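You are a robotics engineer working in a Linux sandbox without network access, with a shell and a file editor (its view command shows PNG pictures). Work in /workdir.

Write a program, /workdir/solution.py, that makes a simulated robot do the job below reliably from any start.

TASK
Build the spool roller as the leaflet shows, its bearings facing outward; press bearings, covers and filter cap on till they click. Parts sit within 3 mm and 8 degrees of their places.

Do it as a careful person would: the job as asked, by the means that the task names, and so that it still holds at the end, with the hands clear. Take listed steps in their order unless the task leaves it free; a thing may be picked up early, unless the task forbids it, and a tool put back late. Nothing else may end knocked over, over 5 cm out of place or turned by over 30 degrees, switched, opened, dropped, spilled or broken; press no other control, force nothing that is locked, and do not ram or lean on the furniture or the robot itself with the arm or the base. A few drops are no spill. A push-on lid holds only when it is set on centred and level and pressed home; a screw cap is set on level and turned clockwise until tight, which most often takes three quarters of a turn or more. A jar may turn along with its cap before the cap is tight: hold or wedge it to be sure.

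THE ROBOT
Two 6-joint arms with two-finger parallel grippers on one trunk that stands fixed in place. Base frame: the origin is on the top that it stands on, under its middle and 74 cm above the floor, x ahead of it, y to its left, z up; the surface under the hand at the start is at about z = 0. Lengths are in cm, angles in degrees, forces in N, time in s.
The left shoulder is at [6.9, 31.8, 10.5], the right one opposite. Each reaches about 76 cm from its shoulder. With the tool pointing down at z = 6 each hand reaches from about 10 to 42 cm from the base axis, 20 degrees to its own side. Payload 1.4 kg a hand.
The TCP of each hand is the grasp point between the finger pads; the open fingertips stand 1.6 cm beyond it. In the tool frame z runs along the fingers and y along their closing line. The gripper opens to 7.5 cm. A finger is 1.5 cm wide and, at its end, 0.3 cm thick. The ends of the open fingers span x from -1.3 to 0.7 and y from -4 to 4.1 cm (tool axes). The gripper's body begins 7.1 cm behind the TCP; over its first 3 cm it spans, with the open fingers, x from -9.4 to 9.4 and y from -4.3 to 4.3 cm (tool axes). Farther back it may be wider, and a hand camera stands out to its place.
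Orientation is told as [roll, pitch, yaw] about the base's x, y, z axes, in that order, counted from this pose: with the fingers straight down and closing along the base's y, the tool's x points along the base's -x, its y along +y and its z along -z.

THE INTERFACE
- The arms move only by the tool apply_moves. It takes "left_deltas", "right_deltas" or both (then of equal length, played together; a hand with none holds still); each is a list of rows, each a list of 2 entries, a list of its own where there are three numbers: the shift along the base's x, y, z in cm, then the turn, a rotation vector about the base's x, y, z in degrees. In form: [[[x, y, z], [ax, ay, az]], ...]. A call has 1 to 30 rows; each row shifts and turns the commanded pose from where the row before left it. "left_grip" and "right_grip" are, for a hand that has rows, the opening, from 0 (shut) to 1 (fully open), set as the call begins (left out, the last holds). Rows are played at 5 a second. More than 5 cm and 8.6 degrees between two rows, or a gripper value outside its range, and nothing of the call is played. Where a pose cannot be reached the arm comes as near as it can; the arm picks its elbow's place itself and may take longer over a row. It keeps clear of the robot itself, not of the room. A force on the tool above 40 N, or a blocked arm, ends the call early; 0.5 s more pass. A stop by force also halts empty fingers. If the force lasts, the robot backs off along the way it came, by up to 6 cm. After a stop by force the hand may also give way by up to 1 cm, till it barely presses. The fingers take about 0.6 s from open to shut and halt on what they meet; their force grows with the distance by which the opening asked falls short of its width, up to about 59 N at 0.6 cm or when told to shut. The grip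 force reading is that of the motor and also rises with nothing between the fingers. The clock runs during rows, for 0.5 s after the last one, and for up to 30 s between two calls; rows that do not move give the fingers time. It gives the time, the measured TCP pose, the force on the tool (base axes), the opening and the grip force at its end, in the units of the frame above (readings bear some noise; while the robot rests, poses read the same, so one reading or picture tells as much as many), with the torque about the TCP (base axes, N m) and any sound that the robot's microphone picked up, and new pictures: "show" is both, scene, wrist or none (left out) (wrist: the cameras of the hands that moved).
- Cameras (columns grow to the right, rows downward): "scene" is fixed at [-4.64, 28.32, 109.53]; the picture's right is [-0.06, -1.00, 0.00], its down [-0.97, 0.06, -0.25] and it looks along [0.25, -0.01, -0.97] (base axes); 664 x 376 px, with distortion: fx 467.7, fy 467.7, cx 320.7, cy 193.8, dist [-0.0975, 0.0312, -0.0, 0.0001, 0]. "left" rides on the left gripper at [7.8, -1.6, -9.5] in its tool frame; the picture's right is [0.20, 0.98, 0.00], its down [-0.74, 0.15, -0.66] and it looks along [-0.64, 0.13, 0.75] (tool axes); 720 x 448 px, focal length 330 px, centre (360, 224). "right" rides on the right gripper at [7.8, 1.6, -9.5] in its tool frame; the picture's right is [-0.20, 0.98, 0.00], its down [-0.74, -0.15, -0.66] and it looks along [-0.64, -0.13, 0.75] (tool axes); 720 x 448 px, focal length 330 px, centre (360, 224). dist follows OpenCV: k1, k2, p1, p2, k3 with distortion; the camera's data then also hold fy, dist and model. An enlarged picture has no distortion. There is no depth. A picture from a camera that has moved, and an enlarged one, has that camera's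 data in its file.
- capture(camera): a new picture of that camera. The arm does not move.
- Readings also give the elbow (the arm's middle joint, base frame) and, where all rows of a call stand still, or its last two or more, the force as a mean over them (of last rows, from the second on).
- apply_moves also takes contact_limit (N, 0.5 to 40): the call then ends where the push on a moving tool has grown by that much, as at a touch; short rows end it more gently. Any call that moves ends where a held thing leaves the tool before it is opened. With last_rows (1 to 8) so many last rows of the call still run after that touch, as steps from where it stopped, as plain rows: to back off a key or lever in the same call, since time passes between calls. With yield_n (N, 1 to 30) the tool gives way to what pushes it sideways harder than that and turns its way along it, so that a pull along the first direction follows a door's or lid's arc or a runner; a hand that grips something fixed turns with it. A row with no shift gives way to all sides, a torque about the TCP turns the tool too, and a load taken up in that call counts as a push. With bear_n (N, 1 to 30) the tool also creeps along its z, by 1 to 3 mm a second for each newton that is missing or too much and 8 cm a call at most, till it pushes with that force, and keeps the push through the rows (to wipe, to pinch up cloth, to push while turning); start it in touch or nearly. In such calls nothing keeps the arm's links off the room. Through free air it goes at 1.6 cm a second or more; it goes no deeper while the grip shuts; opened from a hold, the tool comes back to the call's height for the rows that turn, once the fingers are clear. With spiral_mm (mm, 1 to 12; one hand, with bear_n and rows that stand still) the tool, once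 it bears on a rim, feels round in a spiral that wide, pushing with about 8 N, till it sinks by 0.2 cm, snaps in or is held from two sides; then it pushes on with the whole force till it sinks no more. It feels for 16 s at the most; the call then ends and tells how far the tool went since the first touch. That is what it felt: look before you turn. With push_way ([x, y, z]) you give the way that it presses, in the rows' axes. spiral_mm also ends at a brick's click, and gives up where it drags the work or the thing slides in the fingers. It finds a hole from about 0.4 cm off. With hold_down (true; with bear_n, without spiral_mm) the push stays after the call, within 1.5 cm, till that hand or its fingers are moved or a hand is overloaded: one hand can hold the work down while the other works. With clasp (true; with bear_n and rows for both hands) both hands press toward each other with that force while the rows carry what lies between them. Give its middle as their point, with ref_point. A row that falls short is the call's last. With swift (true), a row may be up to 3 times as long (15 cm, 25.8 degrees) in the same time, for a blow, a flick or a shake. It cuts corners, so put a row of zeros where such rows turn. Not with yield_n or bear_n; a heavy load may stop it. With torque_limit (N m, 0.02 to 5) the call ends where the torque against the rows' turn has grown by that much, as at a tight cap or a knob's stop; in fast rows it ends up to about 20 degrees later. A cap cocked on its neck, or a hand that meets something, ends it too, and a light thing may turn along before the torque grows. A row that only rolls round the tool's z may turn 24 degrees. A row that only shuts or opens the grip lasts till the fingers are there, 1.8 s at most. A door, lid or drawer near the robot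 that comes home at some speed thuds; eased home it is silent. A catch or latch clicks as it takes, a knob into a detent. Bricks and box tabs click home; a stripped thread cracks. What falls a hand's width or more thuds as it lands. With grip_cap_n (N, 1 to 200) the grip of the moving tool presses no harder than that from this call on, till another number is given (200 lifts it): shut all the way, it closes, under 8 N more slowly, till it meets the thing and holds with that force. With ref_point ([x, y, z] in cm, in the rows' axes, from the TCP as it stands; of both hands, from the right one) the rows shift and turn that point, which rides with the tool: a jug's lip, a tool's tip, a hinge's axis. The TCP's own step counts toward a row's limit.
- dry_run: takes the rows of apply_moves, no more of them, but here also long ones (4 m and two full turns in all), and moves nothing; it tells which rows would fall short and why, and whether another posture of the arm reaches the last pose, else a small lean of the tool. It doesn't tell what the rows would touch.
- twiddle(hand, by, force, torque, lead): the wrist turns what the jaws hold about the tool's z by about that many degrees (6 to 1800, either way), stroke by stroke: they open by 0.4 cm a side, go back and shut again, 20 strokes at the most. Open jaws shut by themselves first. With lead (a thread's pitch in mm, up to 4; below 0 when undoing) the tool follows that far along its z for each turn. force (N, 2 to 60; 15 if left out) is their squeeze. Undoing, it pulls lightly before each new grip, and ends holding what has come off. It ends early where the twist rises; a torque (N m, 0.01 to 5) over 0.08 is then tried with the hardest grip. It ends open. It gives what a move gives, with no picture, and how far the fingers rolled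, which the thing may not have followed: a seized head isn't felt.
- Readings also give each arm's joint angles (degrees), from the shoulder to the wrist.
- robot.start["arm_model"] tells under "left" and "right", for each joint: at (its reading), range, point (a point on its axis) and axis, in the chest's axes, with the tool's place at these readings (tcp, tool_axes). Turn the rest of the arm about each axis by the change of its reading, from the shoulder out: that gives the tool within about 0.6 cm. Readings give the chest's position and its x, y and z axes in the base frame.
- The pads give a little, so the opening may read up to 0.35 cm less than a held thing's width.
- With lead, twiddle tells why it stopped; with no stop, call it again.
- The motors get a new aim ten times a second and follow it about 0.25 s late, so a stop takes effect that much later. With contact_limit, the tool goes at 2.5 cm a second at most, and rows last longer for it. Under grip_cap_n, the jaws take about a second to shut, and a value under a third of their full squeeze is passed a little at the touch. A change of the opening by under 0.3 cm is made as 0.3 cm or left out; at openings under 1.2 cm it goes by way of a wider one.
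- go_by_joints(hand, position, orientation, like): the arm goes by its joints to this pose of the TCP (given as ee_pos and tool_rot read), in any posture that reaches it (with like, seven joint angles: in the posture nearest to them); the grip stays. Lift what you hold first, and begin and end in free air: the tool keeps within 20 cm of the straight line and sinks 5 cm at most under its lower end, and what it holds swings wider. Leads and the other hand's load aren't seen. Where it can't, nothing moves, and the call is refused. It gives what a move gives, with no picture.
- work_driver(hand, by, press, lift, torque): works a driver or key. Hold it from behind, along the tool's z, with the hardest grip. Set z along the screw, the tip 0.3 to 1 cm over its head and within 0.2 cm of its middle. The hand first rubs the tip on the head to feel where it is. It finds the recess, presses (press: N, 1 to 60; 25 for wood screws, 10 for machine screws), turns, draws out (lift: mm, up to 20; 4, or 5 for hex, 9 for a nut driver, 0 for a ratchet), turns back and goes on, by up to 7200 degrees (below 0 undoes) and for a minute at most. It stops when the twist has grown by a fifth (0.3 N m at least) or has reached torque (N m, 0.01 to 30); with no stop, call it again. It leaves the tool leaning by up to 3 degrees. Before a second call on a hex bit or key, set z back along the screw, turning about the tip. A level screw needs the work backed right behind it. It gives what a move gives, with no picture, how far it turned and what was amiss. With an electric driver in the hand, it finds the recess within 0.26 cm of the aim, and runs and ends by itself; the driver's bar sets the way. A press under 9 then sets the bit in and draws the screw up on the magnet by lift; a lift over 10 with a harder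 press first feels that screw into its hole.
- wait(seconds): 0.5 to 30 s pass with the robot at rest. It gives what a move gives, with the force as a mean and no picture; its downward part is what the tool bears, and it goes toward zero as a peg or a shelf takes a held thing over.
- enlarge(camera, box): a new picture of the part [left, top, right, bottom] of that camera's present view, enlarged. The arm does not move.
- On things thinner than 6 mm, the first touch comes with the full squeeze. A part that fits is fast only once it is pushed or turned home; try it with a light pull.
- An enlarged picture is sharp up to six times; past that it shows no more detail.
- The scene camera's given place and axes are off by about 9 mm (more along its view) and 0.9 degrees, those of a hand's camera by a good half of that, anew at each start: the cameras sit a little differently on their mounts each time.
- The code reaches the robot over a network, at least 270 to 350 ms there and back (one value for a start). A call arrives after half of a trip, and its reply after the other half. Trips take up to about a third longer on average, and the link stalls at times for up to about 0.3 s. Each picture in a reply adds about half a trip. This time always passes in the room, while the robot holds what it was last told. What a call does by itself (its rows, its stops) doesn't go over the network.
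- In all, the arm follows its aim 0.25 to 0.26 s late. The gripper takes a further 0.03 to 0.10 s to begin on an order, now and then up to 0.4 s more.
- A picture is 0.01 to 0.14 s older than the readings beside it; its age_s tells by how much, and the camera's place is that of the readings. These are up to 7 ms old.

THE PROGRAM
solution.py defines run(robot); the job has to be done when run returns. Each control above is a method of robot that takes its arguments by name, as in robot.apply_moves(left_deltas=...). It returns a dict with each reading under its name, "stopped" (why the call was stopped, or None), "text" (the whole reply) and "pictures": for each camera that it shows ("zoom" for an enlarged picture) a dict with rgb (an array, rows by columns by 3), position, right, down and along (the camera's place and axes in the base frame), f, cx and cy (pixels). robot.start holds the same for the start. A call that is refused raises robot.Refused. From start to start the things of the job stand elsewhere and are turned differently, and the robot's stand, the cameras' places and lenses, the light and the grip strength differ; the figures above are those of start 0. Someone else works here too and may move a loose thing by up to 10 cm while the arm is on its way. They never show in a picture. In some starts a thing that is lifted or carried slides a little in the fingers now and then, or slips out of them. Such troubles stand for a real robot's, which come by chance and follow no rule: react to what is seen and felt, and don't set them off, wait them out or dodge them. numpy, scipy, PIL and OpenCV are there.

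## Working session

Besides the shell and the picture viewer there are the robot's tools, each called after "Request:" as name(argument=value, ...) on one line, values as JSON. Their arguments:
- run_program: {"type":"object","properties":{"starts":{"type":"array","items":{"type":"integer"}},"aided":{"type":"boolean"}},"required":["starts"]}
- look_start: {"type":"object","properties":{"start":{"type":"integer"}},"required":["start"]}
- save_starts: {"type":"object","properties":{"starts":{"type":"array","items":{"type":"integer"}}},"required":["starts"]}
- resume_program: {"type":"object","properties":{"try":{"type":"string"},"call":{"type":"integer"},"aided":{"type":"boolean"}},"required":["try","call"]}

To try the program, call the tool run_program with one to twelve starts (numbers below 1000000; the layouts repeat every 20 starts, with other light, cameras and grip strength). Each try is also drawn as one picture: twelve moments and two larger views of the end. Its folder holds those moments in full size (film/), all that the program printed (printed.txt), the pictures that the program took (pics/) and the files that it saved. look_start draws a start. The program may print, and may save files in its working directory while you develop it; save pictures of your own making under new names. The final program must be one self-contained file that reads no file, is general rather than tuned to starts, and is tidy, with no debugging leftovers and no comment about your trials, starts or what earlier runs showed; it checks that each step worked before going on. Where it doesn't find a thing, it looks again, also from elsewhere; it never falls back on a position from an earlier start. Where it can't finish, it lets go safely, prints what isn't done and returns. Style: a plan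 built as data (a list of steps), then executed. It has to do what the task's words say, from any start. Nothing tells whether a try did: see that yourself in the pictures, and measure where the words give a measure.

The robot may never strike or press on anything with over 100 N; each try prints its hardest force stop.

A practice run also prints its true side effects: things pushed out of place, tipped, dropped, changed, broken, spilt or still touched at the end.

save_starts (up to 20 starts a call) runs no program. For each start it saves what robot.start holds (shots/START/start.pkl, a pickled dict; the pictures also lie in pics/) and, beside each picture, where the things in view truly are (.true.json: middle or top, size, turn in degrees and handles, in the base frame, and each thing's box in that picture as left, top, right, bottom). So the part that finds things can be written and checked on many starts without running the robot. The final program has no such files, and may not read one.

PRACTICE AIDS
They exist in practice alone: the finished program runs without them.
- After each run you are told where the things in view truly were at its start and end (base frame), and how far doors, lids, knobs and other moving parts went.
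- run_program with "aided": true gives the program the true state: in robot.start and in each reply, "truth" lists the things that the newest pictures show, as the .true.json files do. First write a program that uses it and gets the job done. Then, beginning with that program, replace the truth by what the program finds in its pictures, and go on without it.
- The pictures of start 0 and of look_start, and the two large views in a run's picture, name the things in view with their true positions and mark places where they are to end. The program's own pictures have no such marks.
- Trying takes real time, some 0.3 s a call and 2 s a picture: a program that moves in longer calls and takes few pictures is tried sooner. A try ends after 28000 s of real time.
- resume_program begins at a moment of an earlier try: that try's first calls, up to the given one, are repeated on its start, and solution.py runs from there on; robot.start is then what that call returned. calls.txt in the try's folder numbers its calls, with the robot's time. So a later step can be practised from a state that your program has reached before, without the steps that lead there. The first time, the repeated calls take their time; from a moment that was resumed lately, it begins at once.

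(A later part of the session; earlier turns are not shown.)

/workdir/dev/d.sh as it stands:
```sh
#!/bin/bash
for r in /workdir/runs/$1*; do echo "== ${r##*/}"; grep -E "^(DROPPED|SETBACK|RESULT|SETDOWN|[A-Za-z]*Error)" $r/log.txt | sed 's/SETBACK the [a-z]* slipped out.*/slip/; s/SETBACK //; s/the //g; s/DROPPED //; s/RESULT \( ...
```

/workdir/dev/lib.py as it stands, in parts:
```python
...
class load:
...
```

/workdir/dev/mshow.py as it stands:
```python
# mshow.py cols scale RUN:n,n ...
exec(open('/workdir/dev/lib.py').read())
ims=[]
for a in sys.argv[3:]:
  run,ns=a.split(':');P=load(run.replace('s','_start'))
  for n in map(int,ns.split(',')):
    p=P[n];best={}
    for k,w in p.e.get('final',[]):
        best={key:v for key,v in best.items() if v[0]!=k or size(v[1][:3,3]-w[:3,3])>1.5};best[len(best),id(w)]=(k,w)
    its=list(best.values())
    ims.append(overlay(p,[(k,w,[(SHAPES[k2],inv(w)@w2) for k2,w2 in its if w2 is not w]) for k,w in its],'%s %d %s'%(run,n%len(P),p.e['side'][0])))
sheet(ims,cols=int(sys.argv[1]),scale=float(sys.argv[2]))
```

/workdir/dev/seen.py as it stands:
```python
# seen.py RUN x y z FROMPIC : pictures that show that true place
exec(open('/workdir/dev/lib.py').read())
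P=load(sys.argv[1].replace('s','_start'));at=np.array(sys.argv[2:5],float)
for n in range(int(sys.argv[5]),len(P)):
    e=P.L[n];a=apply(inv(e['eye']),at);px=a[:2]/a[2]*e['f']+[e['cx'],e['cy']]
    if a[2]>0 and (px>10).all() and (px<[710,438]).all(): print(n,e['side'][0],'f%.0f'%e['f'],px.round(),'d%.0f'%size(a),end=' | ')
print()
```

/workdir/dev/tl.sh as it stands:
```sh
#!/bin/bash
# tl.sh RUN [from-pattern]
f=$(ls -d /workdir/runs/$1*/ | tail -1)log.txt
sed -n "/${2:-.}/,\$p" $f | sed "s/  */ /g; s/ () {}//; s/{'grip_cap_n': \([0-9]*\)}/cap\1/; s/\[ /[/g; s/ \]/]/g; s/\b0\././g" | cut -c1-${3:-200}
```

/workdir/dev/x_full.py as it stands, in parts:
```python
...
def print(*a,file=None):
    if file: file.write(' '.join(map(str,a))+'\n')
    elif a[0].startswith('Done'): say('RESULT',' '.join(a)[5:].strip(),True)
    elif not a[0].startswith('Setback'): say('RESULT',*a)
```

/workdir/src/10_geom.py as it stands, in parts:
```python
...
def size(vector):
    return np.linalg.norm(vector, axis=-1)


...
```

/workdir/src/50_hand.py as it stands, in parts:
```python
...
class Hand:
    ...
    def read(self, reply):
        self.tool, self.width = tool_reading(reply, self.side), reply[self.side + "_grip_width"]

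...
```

Request:
run_program(starts=[49,50,53,55,57,58], aided=true)

```text
start 49: the program ran to its end; ended at 1605 s after 1072 calls; force stops 0; side effects: none; picture: runs/033_start49/film.png
truly, at the start (base frame, cm): roller cheek middle [26.0, 47.5, 2.6], turned -90.0 degrees; roller cheek middle [39.4, 49.2, 2.3], turned 160.0 degrees; filter cup middle [29.9, 66.3, 1.4], turned 112.0 degrees; felt plug middle [36.6, 39.3, 2.1], turned -58.0 degrees; skate bearing middle [24.3, 9.0, 2.0], turned -90.0 degrees; skate bearing middle [24.3, 3.3, 2.0], turned -90.0 degrees; bearing cover middle [38.1, -6.5, 1.5], turned 131.0 degrees; skate bearing middle [24.3, -2.4, 2.0], turned -90.0 degrees; skate bearing middle [24.3, -8.1, 2.0], turned -90.0 degrees; bearing cover middle [38.7, 7.4, 2.1], turned 68.0 degrees; filter cap middle [20.0, 47.5, 1.7], turned 169.0 degrees; blue shorts middle [43.9, -27.2, 3.2], its own corners (two of the hem, then the upper outer ends) [[39.9, -32.0, 0.1], [50.9, -30.1, 0.1], [52.6, -32.3, 2.6], [39.6, -36.3, 0.5]], the middle of its top edge [52.4, -28.0, 4.5], 19% lying open; roller base middle [28.8, 26.0, 2.3], turned -90.0 degrees; roller leaflet middle [59.1, 22.0, 13.3], turned -91.0 degrees; cheek board middle [30.8, 51.5, 0.8], turned -90.0 degrees; bearing board middle [30.8, 0.5, 1.0], turned -90.0 degrees
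truly, at the end (base frame, cm): roller cheek middle [25.6, 28.9, 3.4], turned -89.0 degrees; roller cheek middle [31.9, 29.0, 3.4], turned 91.0 degrees; filter cup middle [29.9, 66.3, 1.4], turned 112.0 degrees; felt plug middle [36.6, 39.3, 2.1], turned -58.0 degrees; skate bearing middle [32.1, 24.5, 4.2], turned 89.0 degrees; skate bearing middle [25.4, 33.4, 4.2], turned 89.0 degrees; bearing cover middle [24.5, 28.9, 4.1], turned 91.0 degrees; skate bearing middle [25.6, 24.4, 4.2], turned 109.0 degrees; skate bearing middle [34.2, 30.5, 1.1], turned -65.0 degrees; bearing cover middle [38.7, 7.4, 2.1], turned 68.0 degrees; filter cap middle [20.0, 47.5, 1.7], turned 169.0 degrees; roller base middle [28.8, 26.1, 2.3], turned -89.0 degrees; blue shorts middle [43.9, -27.2, 3.2], its own corners (two of the hem, then the upper outer ends) [[39.9, -32.0, 0.1], [50.9, -30.1, 0.1], [52.6, -32.3, 2.6], [39.6, -36.3, 0.5]], the middle of its top edge [52.4, -28.0, 4.5], 19% lying open; cheek board middle [30.8, 51.5, 0.8], turned -90.0 degrees; bearing board middle [30.8, 0.5, 1.0], turned -90.0 degrees; roller leaflet middle [59.1, 22.0, 13.3], turned -91.0 degrees

start 50: the program ran to its end; ended at 905 s after 463 calls; force stops 0; side effects: none; picture: runs/033_start50/film.png
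truly, at the start (base frame, cm): roller cheek middle [26.0, 37.5, 2.6], turned -90.0 degrees; roller cheek middle [35.9, 40.7, 2.5], turned 103.0 degrees; filter cup middle [36.8, 50.0, 2.2], turned -90.0 degrees; felt plug middle [38.8, 24.0, 1.3], turned 116.0 degrees; skate bearing middle [24.3, -1.0, 2.0], turned -90.0 degrees; skate bearing middle [24.3, -6.7, 2.0], turned -90.0 degrees; bearing cover middle [40.2, -14.5, 1.5], turned -21.0 degrees; skate bearing middle [24.3, -12.4, 2.0], turned -90.0 degrees; skate bearing middle [24.3, -18.1, 2.0], turned -90.0 degrees; bearing cover middle [34.8, -21.3, 1.5], turned -1.0 degrees; filter cap middle [19.9, 44.4, 1.7], turned -179.0 degrees; blue shorts middle [43.9, -37.2, 3.2], its own corners (two of the hem, then the upper outer ends) [[39.9, -42.0, 0.1], [50.9, -40.1, 0.1], [52.6, -42.3, 2.6], [39.6, -46.3, 0.5]], the middle of its top edge [52.4, -38.0, 4.5], 19% lying open; roller leaflet middle [55.4, 27.5, 13.3], turned -91.0 degrees; cheek board middle [30.8, 41.5, 0.8], turned -90.0 degrees; roller base middle [28.8, 16.0, 2.3], turned -90.0 degrees; bearing board middle [30.8, -9.5, 1.0], turned -90.0 degrees
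truly, at the end (base frame, cm): roller cheek middle [25.5, 18.8, 3.4], turned -90.0 degrees; roller cheek middle [31.8, 18.9, 3.5], turned 90.0 degrees; filter cup middle [36.8, 50.0, 2.2], turned -90.0 degrees; felt plug middle [38.8, 24.0, 1.3], turned 116.0 degrees; skate bearing middle [25.5, 14.3, 4.2], turned 95.0 degrees; skate bearing middle [25.4, 23.3, 4.2], turned 168.0 degrees; bearing cover middle [22.9, 18.9, 0.7], turned -90.0 degrees; skate bearing middle [24.3, -12.4, 2.0], turned -90.0 degrees; skate bearing middle [24.3, -18.1, 2.0], turned -90.0 degrees; bearing cover middle [34.8, -21.3, 1.5], turned -1.0 degrees; filter cap middle [19.8, 44.4, 1.7], turned -180.0 degrees; cheek board middle [30.8, 41.5, 0.8], turned -90.0 degrees; bearing board middle [30.8, -9.5, 1.0], turned -90.0 degrees; roller base middle [28.7, 16.0, 2.3], turned -90.0 degrees; blue shorts middle [43.9, -37.2, 3.2], its own corners (two of the hem, then the upper outer ends) [[39.9, -42.0, 0.1], [50.9, -40.1, 0.1], [52.6, -42.3, 2.6], [39.6, -46.3, 0.5]], the middle of its top edge [52.4, -38.0, 4.5], 19% lying open; roller leaflet middle [55.4, 27.5, 13.3], turned -91.0 degrees

start 53: the program ran to its end; ended at 1037 s after 553 calls; force stops 0; side effects: none; picture: runs/033_start53/film.png
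truly, at the start (base frame, cm): roller cheek middle [28.2, 34.6, 2.5], turned 81.0 degrees; roller cheek middle [42.1, 50.2, 1.6], turned 102.0 degrees; filter cup middle [33.2, 56.2, 1.4], turned 38.0 degrees; felt plug middle [21.1, 48.5, 2.1], turned -76.0 degrees; skate bearing middle [24.3, -1.0, 2.0], turned -90.0 degrees; skate bearing middle [24.3, -6.7, 2.0], turned -90.0 degrees; bearing cover middle [31.0, -6.5, 2.3], turned -90.0 degrees; skate bearing middle [24.3, -12.4, 2.0], turned -90.0 degrees; skate bearing middle [24.3, -18.1, 2.0], turned -90.0 degrees; bearing cover middle [41.3, -4.4, 1.4], turned -52.0 degrees; filter cap middle [19.7, 43.8, 1.7], turned 52.0 degrees; blue shorts middle [43.9, -37.2, 3.2], its own corners (two of the hem, then the upper outer ends) [[39.9, -42.0, 0.1], [50.9, -40.1, 0.1], [52.6, -42.3, 2.6], [39.6, -46.3, 0.5]], the middle of its top edge [52.4, -38.0, 4.5], 19% lying open; cheek board middle [30.8, 41.5, 0.8], turned -90.0 degrees; yellow t-shirt middle [42.9, 67.6, 3.5], its own corners (two of the hem, then the upper outer ends) [[36.9, 65.2, 0.1], [42.0, 69.9, 0.1], [53.5, 66.5, 0.1], [45.4, 63.7, 0.1]], the middle of its top edge [44.5, 65.5, 7.7], 17% lying open; bearing board middle [30.8, -9.5, 1.0], turned -90.0 degrees
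truly, at the end (base frame, cm): roller cheek middle [25.6, 18.8, 3.4], turned -90.0 degrees; roller cheek middle [31.9, 18.8, 3.5], turned 90.0 degrees; skate bearing middle [25.6, 14.3, 4.2], turned 95.0 degrees; skate bearing middle [25.6, 23.3, 4.2], turned 103.0 degrees; bearing cover middle [23.0, 18.6, 0.7], turned 90.0 degrees; skate bearing middle [24.3, -12.4, 2.0], turned -90.0 degrees; skate bearing middle [24.3, -18.1, 2.0], turned -90.0 degrees; bearing cover middle [41.3, -4.4, 1.4], turned -52.0 degrees; filter cap middle [19.7, 43.8, 1.7], turned 52.0 degrees; cheek board middle [30.8, 41.5, 0.8], turned -90.0 degrees; bearing board middle [30.8, -9.5, 1.0], turned -90.0 degrees; roller base middle [28.8, 16.0, 2.3], turned -90.0 degrees; blue shorts middle [43.9, -37.2, 3.2], its own corners (two of the hem, then the upper outer ends) [[39.9, -42.0, 0.1], [50.9, -40.1, 0.1], [52.6, -42.3, 2.6], [39.6, -46.3, 0.5]], the middle of its top edge [52.4, -38.0, 4.5], 19% lying open; roller leaflet middle [59.6, 24.8, 13.3], turned -86.0 degrees; yellow t-shirt middle [42.9, 67.6, 3.5], its own corners (two of the hem, then the upper outer ends) [[36.9, 65.2, 0.1], [42.0, 69.9, 0.1], [53.5, 66.5, 0.1], [45.4, 63.7, 0.1]], the middle of its top edge [44.5, 65.5, 7.7], 17% lying open

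start 55: the program ran to its end; ended at 1693 s after 930 calls; force stops 0; side effects: none; picture: runs/033_start55/film.png
truly, at the start (base frame, cm): roller cheek middle [19.7, 47.2, 1.6], turned -90.0 degrees; roller cheek middle [41.2, 46.5, 2.0], turned 157.0 degrees; filter cup middle [42.3, 63.4, 1.4], turned 161.0 degrees; felt plug middle [18.7, 61.8, 1.0], turned -90.0 degrees; skate bearing middle [24.3, 9.0, 2.0], turned -90.0 degrees; skate bearing middle [24.3, 3.3, 2.0], turned -90.0 degrees; bearing cover middle [33.1, -5.9, 1.5], turned 60.0 degrees; skate bearing middle [24.3, -2.4, 2.0], turned -90.0 degrees; skate bearing middle [24.3, -8.1, 2.0], turned -90.0 degrees; bearing cover middle [40.2, 8.6, 1.8], turned -122.0 degrees; filter cap middle [35.8, 54.8, 2.0], turned 151.0 degrees; blue shorts middle [43.9, -27.2, 3.2], its own corners (two of the hem, then the upper outer ends) [[39.9, -32.0, 0.1], [50.9, -30.1, 0.1], [52.6, -32.3, 2.6], [39.6, -36.3, 0.5]], the middle of its top edge [52.4, -28.0, 4.5], 19% lying open; cheek board middle [30.8, 51.5, 0.8], turned -90.0 degrees; yellow t-shirt middle [42.9, 77.6, 3.5], its own corners (two of the hem, then the upper outer ends) [[36.9, 75.2, 0.1], [42.0, 79.9, 0.1], [53.5, 76.5, 0.1], [45.4, 73.7, 0.1]], the middle of its top edge [44.5, 75.5, 7.7], 17% lying open; bearing board middle [30.8, 0.5, 1.0], turned -90.0 degrees; roller base middle [28.8, 26.0, 2.3], turned -90.0 degrees
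truly, at the end (base frame, cm): roller cheek middle [26.4, 29.4, 3.4], turned -94.0 degrees; roller cheek middle [32.7, 29.0, 3.4], turned 86.0 degrees; skate bearing middle [32.5, 24.5, 4.2], turned -95.0 degrees; bearing cover middle [33.1, -5.9, 1.5], turned 60.0 degrees; skate bearing middle [35.7, 28.9, 0.4], turned 111.0 degrees; bearing cover middle [25.3, 29.5, 4.1], turned -94.0 degrees; filter cap middle [35.0, 53.7, 2.0], turned 150.0 degrees; roller base middle [29.4, 26.4, 2.3], turned -94.0 degrees; cheek board middle [30.0, 50.5, 0.8], turned -91.0 degrees; blue shorts middle [43.9, -27.2, 3.2], its own corners (two of the hem, then the upper outer ends) [[39.9, -32.0, 0.1], [50.9, -30.1, 0.1], [52.6, -32.3, 2.6], [39.6, -36.3, 0.5]], the middle of its top edge [52.4, -28.0, 4.5], 19% lying open; bearing board middle [30.8, 0.6, 1.0], turned -90.0 degrees; roller leaflet middle [60.7, 23.6, 13.3], turned -90.0 degrees

start 57: the program ran to its end; ended at 917 s after 464 calls; force stops 0; side effects: none; picture: runs/033_start57/film.png
truly, at the start (base frame, cm): roller cheek middle [21.2, 44.0, 2.0], turned -171.0 degrees; roller cheek middle [41.8, 40.0, 1.7], turned 47.0 degrees; filter cup middle [39.7, 59.8, 2.2], turned -141.0 degrees; felt plug middle [21.6, 51.4, 2.1], turned 32.0 degrees; skate bearing middle [24.3, 9.0, 2.0], turned -90.0 degrees; skate bearing middle [24.3, 3.3, 2.0], turned -90.0 degrees; bearing cover middle [39.5, -0.7, 1.5], turned -159.0 degrees; skate bearing middle [24.3, -2.4, 2.0], turned -90.0 degrees; skate bearing middle [24.3, -8.1, 2.0], turned -90.0 degrees; bearing cover middle [42.4, 10.8, 1.2], turned 118.0 degrees; filter cap middle [33.1, 65.0, 1.7], turned 47.0 degrees; blue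 shorts middle [43.9, -27.2, 3.2], its own corners (two of the hem, then the upper outer ends) [[39.9, -32.0, 0.1], [50.9, -30.1, 0.1], [52.6, -32.3, 2.6], [39.6, -36.3, 0.5]], the middle of its top edge [52.4, -28.0, 4.5], 19% lying open; roller base middle [28.8, 26.0, 2.3], turned -90.0 degrees; roller leaflet middle [60.5, 24.8, 13.3], turned -89.0 degrees; cheek board middle [30.4, 51.2, 0.8], turned -88.0 degrees; bearing board middle [30.8, 0.5, 1.0], turned -90.0 degrees
truly, at the end (base frame, cm): roller cheek middle [31.8, 28.8, 3.5], turned 90.0 degrees; roller cheek middle [25.6, 28.8, 3.4], turned -90.0 degrees; filter cup middle [39.7, 59.8, 2.2], turned -141.0 degrees; felt plug middle [21.6, 51.4, 2.1], turned 32.0 degrees; skate bearing middle [24.3, 9.0, 2.0], turned -90.0 degrees; skate bearing middle [25.5, 24.3, 4.2], turned 158.0 degrees; bearing cover middle [39.5, -0.7, 1.5], turned -159.0 degrees; skate bearing middle [25.5, 33.3, 4.2], turned -95.0 degrees; skate bearing middle [24.3, -8.1, 2.0], turned -90.0 degrees; bearing cover middle [22.6, 28.7, 0.7], turned -85.0 degrees; filter cap middle [33.1, 65.0, 1.7], turned 47.0 degrees; roller base middle [28.8, 26.0, 2.3], turned -90.0 degrees; cheek board middle [30.4, 51.2, 0.8], turned -88.0 degrees; blue shorts middle [43.9, -27.2, 3.2], its own corners (two of the hem, then the upper outer ends) [[39.9, -32.0, 0.1], [50.9, -30.1, 0.1], [52.6, -32.3, 2.6], [39.6, -36.3, 0.5]], the middle of its top edge [52.4, -28.0, 4.5], 19% lying open; bearing board middle [30.8, 0.5, 1.0], turned -90.0 degrees; roller leaflet middle [60.5, 24.8, 13.3], turned -89.0 degrees

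start 58: the program ran to its end; ended at 791 s after 461 calls; force stops 0; side effects: none; picture: runs/033_start58/film.png
truly, at the start (base frame, cm): roller cheek middle [24.3, 35.3, 2.5], turned -136.0 degrees; roller cheek middle [38.7, 30.6, 2.0], turned 79.0 degrees; filter cup middle [29.9, 55.3, 1.4], turned -173.0 degrees; felt plug middle [29.5, 47.0, 2.1], turned -24.0 degrees; skate bearing middle [24.6, 0.3, 2.0], turned -89.0 degrees; skate bearing middle [24.6, -5.4, 2.0], turned -89.0 degrees; bearing cover middle [36.7, -7.6, 2.3], turned 18.0 degrees; skate bearing middle [24.7, -11.1, 2.0], turned -89.0 degrees; skate bearing middle [24.8, -16.8, 2.0], turned -89.0 degrees; bearing cover middle [34.3, -18.6, 1.5], turned -156.0 degrees; filter cap middle [21.1, 49.5, 2.0], turned 123.0 degrees; blue shorts middle [43.9, -37.2, 3.2], its own corners (two of the hem, then the upper outer ends) [[39.9, -42.0, 0.1], [50.9, -40.1, 0.1], [52.6, -42.3, 2.6], [39.6, -46.3, 0.5]], the middle of its top edge [52.4, -38.0, 4.5], 19% lying open; roller leaflet middle [57.1, 24.1, 13.3], turned -81.0 degrees; cheek board middle [30.8, 41.5, 0.8], turned -90.0 degrees; roller base middle [28.8, 16.0, 2.3], turned -90.0 degrees; bearing board middle [31.2, -8.1, 1.0], turned -89.0 degrees
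truly, at the end (base frame, cm): roller cheek middle [31.9, 18.8, 3.5], turned 90.0 degrees; roller cheek middle [25.6, 18.8, 3.4], turned -90.0 degrees; filter cup middle [29.9, 55.3, 1.4], turned -173.0 degrees; felt plug middle [29.5, 47.0, 2.1], turned -24.0 degrees; skate bearing middle [25.6, 14.3, 4.2], turned -95.0 degrees; skate bearing middle [25.6, 23.3, 4.2], turned -137.0 degrees; bearing cover middle [22.5, 18.9, 0.7], turned -88.0 degrees; skate bearing middle [24.7, -11.1, 2.0], turned -89.0 degrees; skate bearing middle [24.8, -16.8, 2.0], turned -89.0 degrees; bearing cover middle [34.3, -18.6, 1.5], turned -156.0 degrees; filter cap middle [21.1, 49.5, 2.0], turned 123.0 degrees; cheek board middle [30.8, 41.5, 0.8], turned -90.0 degrees; roller base middle [28.8, 16.0, 2.3], turned -90.0 degrees; bearing board middle [31.2, -8.1, 1.0], turned -89.0 degrees; blue shorts middle [43.9, -37.2, 3.2], its own corners (two of the hem, then the upper outer ends) [[39.9, -42.0, 0.1], [50.9, -40.1, 0.1], [52.6, -42.3, 2.6], [39.6, -46.3, 0.5]], the middle of its top edge [52.4, -38.0, 4.5], 19% lying open; roller leaflet middle [57.1, 24.1, 13.3], turned -81.0 degrees
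```

```bash
cd /workdir && dev/d.sh 033
```

```text
== 033_start49
OK near cheek
OK far cheek
OK first near bearing
OK second near bearing
forced fall 0.72|base is not where it was|near cover has fallen off|cover could not be gripped as it lay|OK near cover
OK first far bearing
forced fall 1.38|second far bearing has fallen off|bearing could not be gripped as it lay|RESULT Giving up: no bearing is to be seen|RESULT Not done: second far bearing far cover filter cup fel|
== 033_start50
OK near cheek
cheek is not where it was|OK far cheek
OK first near bearing
OK second near bearing
forced fall 0.55|14x base is not where it was|RESULT Not done: near cover first far bearing second far bea|
== 033_start53
left camera does not show cheek in other hand|OK near cheek
OK far cheek
OK first near bearing
OK second near bearing
forced fall 0.68|14x base is not where it was|RESULT Not done: near cover first far bearing second far bea|
== 033_start55
OK near cheek
OK far cheek
OK first near bearing
OK second near bearing
forced fall 0.77|base is not where it was|near cover has fallen off|8x cover could not be gripped as it lay|OK near cover
OK first far bearing
slip|forced fall 1.67|second far bearing has fallen off|4x bearing is not where it was|bearing could not be gripped as it lay|2x bearing is not where it was|bearing could not be gripped as it lay|4x bearing is not where it was|RESULT Not done: second far bearing far cover filter cup fel|
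== 033_start57
OK near cheek
OK far cheek
OK first near bearing
OK second near bearing
forced fall 0.65|14x base is not where it was|RESULT Not done: near cover first far bearing second far bea|
== 033_start58
OK near cheek
OK far cheek
OK first near bearing
OK second near bearing
forced fall 0.71|14x base is not where it was|RESULT Not done: near cover first far bearing second far bea|
```

```bash
cd /workdir; for r in 49 55; do dev/tl.sh 033_start$r "second far bearing has fallen" 110 | grep -E "^(TAKE|SETB| pic| (identify|follow|locate) bearing)" | grep -vE "identify bearing sure .[12]" | sed 's/ moved.*//' | head -24; done
```

```text
SETBACK the second far bearing has fallen off
 pic 276 left f 330
 identify bearing sure .31 at [21.17 46.15 1.81] tilt 10
 identify bearing sure .74 at [35.02 33.46 1.23] tilt 32
 pic 277 left f 1968
 identify bearing sure .49 at [35.1 33.45 1.] tilt 30
 locate bearing sure .52 at [35.1 33.45 .99] tilt 30
 pic 278 left f 1118
 follow bearing sure .81 at [34.93 33.41 1.04] tilt 30
SETBACK the bearing could not be gripped as it lay
 pic 279 left f 330
 pic 280 left f 330
 pic 281 left f 1977
 pic 282 left f 1968
 pic 283 left f 1868
 pic 284 left f 1869
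 pic 285 left f 1977
 pic 286 left f 1977
 pic 287 left f 1968
 pic 288 left f 330
 pic 289 left f 330
 pic 290 left f 1968
 pic 291 left f 1968
 pic 292 left f 1968
SETBACK the second far bearing has fallen off
 pic 286 left f 330
 identify bearing sure .67 at [35.49 33.46 1.75] tilt 7
 pic 287 left f 1968
 identify bearing sure .50 at [36.27 33.55 .3] tilt 1
 locate bearing sure .50 at [36.22 33.54 .38] tilt 1
TAKE left bearing lying [36.22 33.54 .38]
 pic 288 left f 946
 follow bearing sure .65 at [36.35 33.48 -.01] tilt 1
 pic 289 left f 1388
 follow bearing sure .31 at [36.25 33.44 .13] tilt 2
 pic 290 left f 1492
 follow bearing sure .00 at [36.14 33.47 .09] tilt 2
SETBACK the bearing is not where it was
 pic 291 left f 330
 pic 292 left f 330
 pic 293 left f 1678
 pic 294 left f 1968
 identify bearing sure .64 at [35.5 55.19 1.76] tilt 99
 pic 295 left f 1977
 locate bearing sure .19 at [35.64 55.27 2.21] tilt 111
 pic 296 left f 330
 identify bearing sure .91 at [36.32 33.59 .22] tilt 3
 pic 297 left f 1929
```

```bash
cd /workdir && python3 dev/seen.py 033s49 34.2 30.5 1.1 279 | cut -c1-700; python3 dev/mshow.py 3 0.6 033s49:276,279,280 033s55:287,289,290
```

```text
279 l f330 [324.  90.] d21 | 280 l f330 [324.  90.] d21 | 283 l f1868 [514. 290.] d21 | 305 r f330 [684. 265.] d47 | 306 r f330 [684. 265.] d47 | 319 l f330 [194. 219.] d34 | 320 l f330 [194. 219.] d34 | 327 l f330 [312. 209.] d30 | 328 l f330 [312. 209.] d30 | 331 l f1968 [ 59. 287.] d30 | 338 l f330 [476. 254.] d36 | 339 l f330 [476. 254.] d36 | 348 l f1968 [677. 414.] d36 | 353 r f330 [377. 379.] d56 | 354 r f330 [377. 379.] d56 | 391 l f330 [290. 133.] d26 | 392 l f330 [290. 133.] d26 | 402 l f330 [507. 138.] d28 | 403 l f330 [507. 138.] d28 | 413 r f330 [597. 319.] d51 | 414 r f330 [597. 319.]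 d51 | 431 l f330 [514. 145.] d29 | 432 l f330 [514. 145.] d29 | 443 l f330 [191.  89.] d28 | 4
```

View /tmp/a.png

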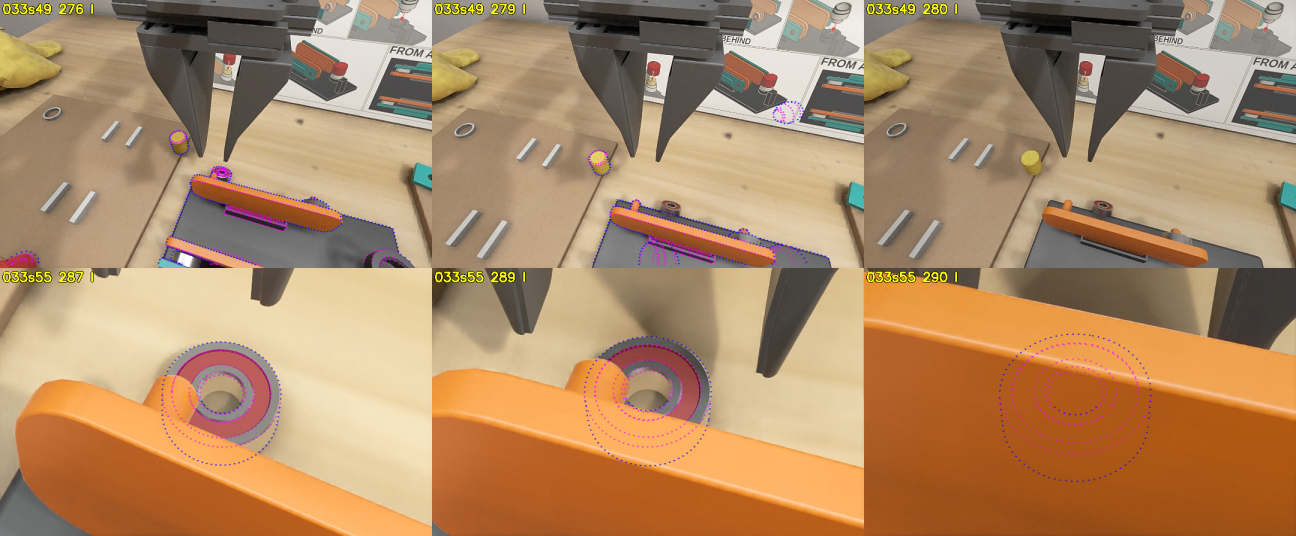

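```bash
cd /workdir && python3 - <<'E'
exec(open('/workdir/dev/lib.py').read())
for s in (49,55,50,53,57,58):
  P=load('033_start%d'%s);last=None;print(s,end=': ')
  for n,e in enumerate(P.L):
    B=[t for t in e['truth'] if t['name'].endswith('base')]
    if not B or e['held']: continue
    T=[(tuple((np.array(t['centre'])-B[0]['centre']*np.array([1,1,0])).round(1).tolist()),t.get('tilt')) for t in e['truth'] if t['name'].endswith('cover') and size(np.array(t['centre'])-B[0]['centre'])<12 and t['centre'][2]<4]
    if T and (last is None or size(np.array(T[0][0])-last)>.45): print(n,*T[0],end=' ');last=T[0][0]
  print()
E
python3 dev/relb.py 033; sed -n '/^def gap_to_boxes/,/^def /p' src/40_arm.py; grep -n "FEET" -B1 -A3 src/25_parts.py | head -30
```

```text
49: 168 (-5.0, 2.8, 2.4) 90 172 (-5.8, 2.7, 0.7) 172 177 (-5.7, -0.8, 0.7) 171 
55: 154 (-5.2, 3.1, 2.4) 90 158 (-5.9, 3.2, 0.9) 147 166 (-7.4, 6.6, 0.9) 135 172 (-8.7, 5.9, 0.9) 135 175 (-10.2, 4.4, 0.9) 135 
50: 154 (-5.8, 2.9, 0.7) 172 
53: 180 (-5.8, 2.6, 0.7) 171 
57: 156 (-6.2, 2.7, 0.7) 174 
58: 157 (-6.3, 2.9, 0.7) 174 
49 n d.72 .6>.8 (13 24 24) | n d.41 .3>.4 (4 12 37) | f d.38 .4>.5 (12 19 30)
50 n d.70 .6>.6 (4 6 14) | n d.54 .5>.5 (12 13 15)
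53 n d.60 .5>.6 (2 3 10) | n d.54 .4>.5 (-1 1 9)
55 n d.38 .3>.5 (-0 11 26) | n d.59 .6>.6 (-5 -4 11) | f d.44 .2>.3 (4 13 18)
57 n d.39 .4>.4 (-2 6 29) | n d.64 .6>.6 (-5 -7 15)
58 n d.36 .3>.4 (5 23 38) | n d.37 .3>.5 (4 18 35)
def gap_to_boxes(balls, boxes):
    """For each ball, the gap to the nearest box."""
    where, half, corner = (np.array(column) for column in zip(*boxes))
    beyond = np.abs((balls[None, :, :3] - where[:, None, :3, 3]) @ where[:, :3, :3]) - half[:, None]
    x, y, z = beyond[..., 0] + corner[:, None], beyond[..., 1] + corner[:, None], beyond[..., 2]

    def joined(a, b):
        return np.hypot(np.maximum(a, 0), np.maximum(b, 0)) + np.minimum(np.maximum(a, b), 0)

    return joined(joined(x, y) - corner[:, None], z).min(0) - balls[:, 3]


def boxes_of(kind, where):
```

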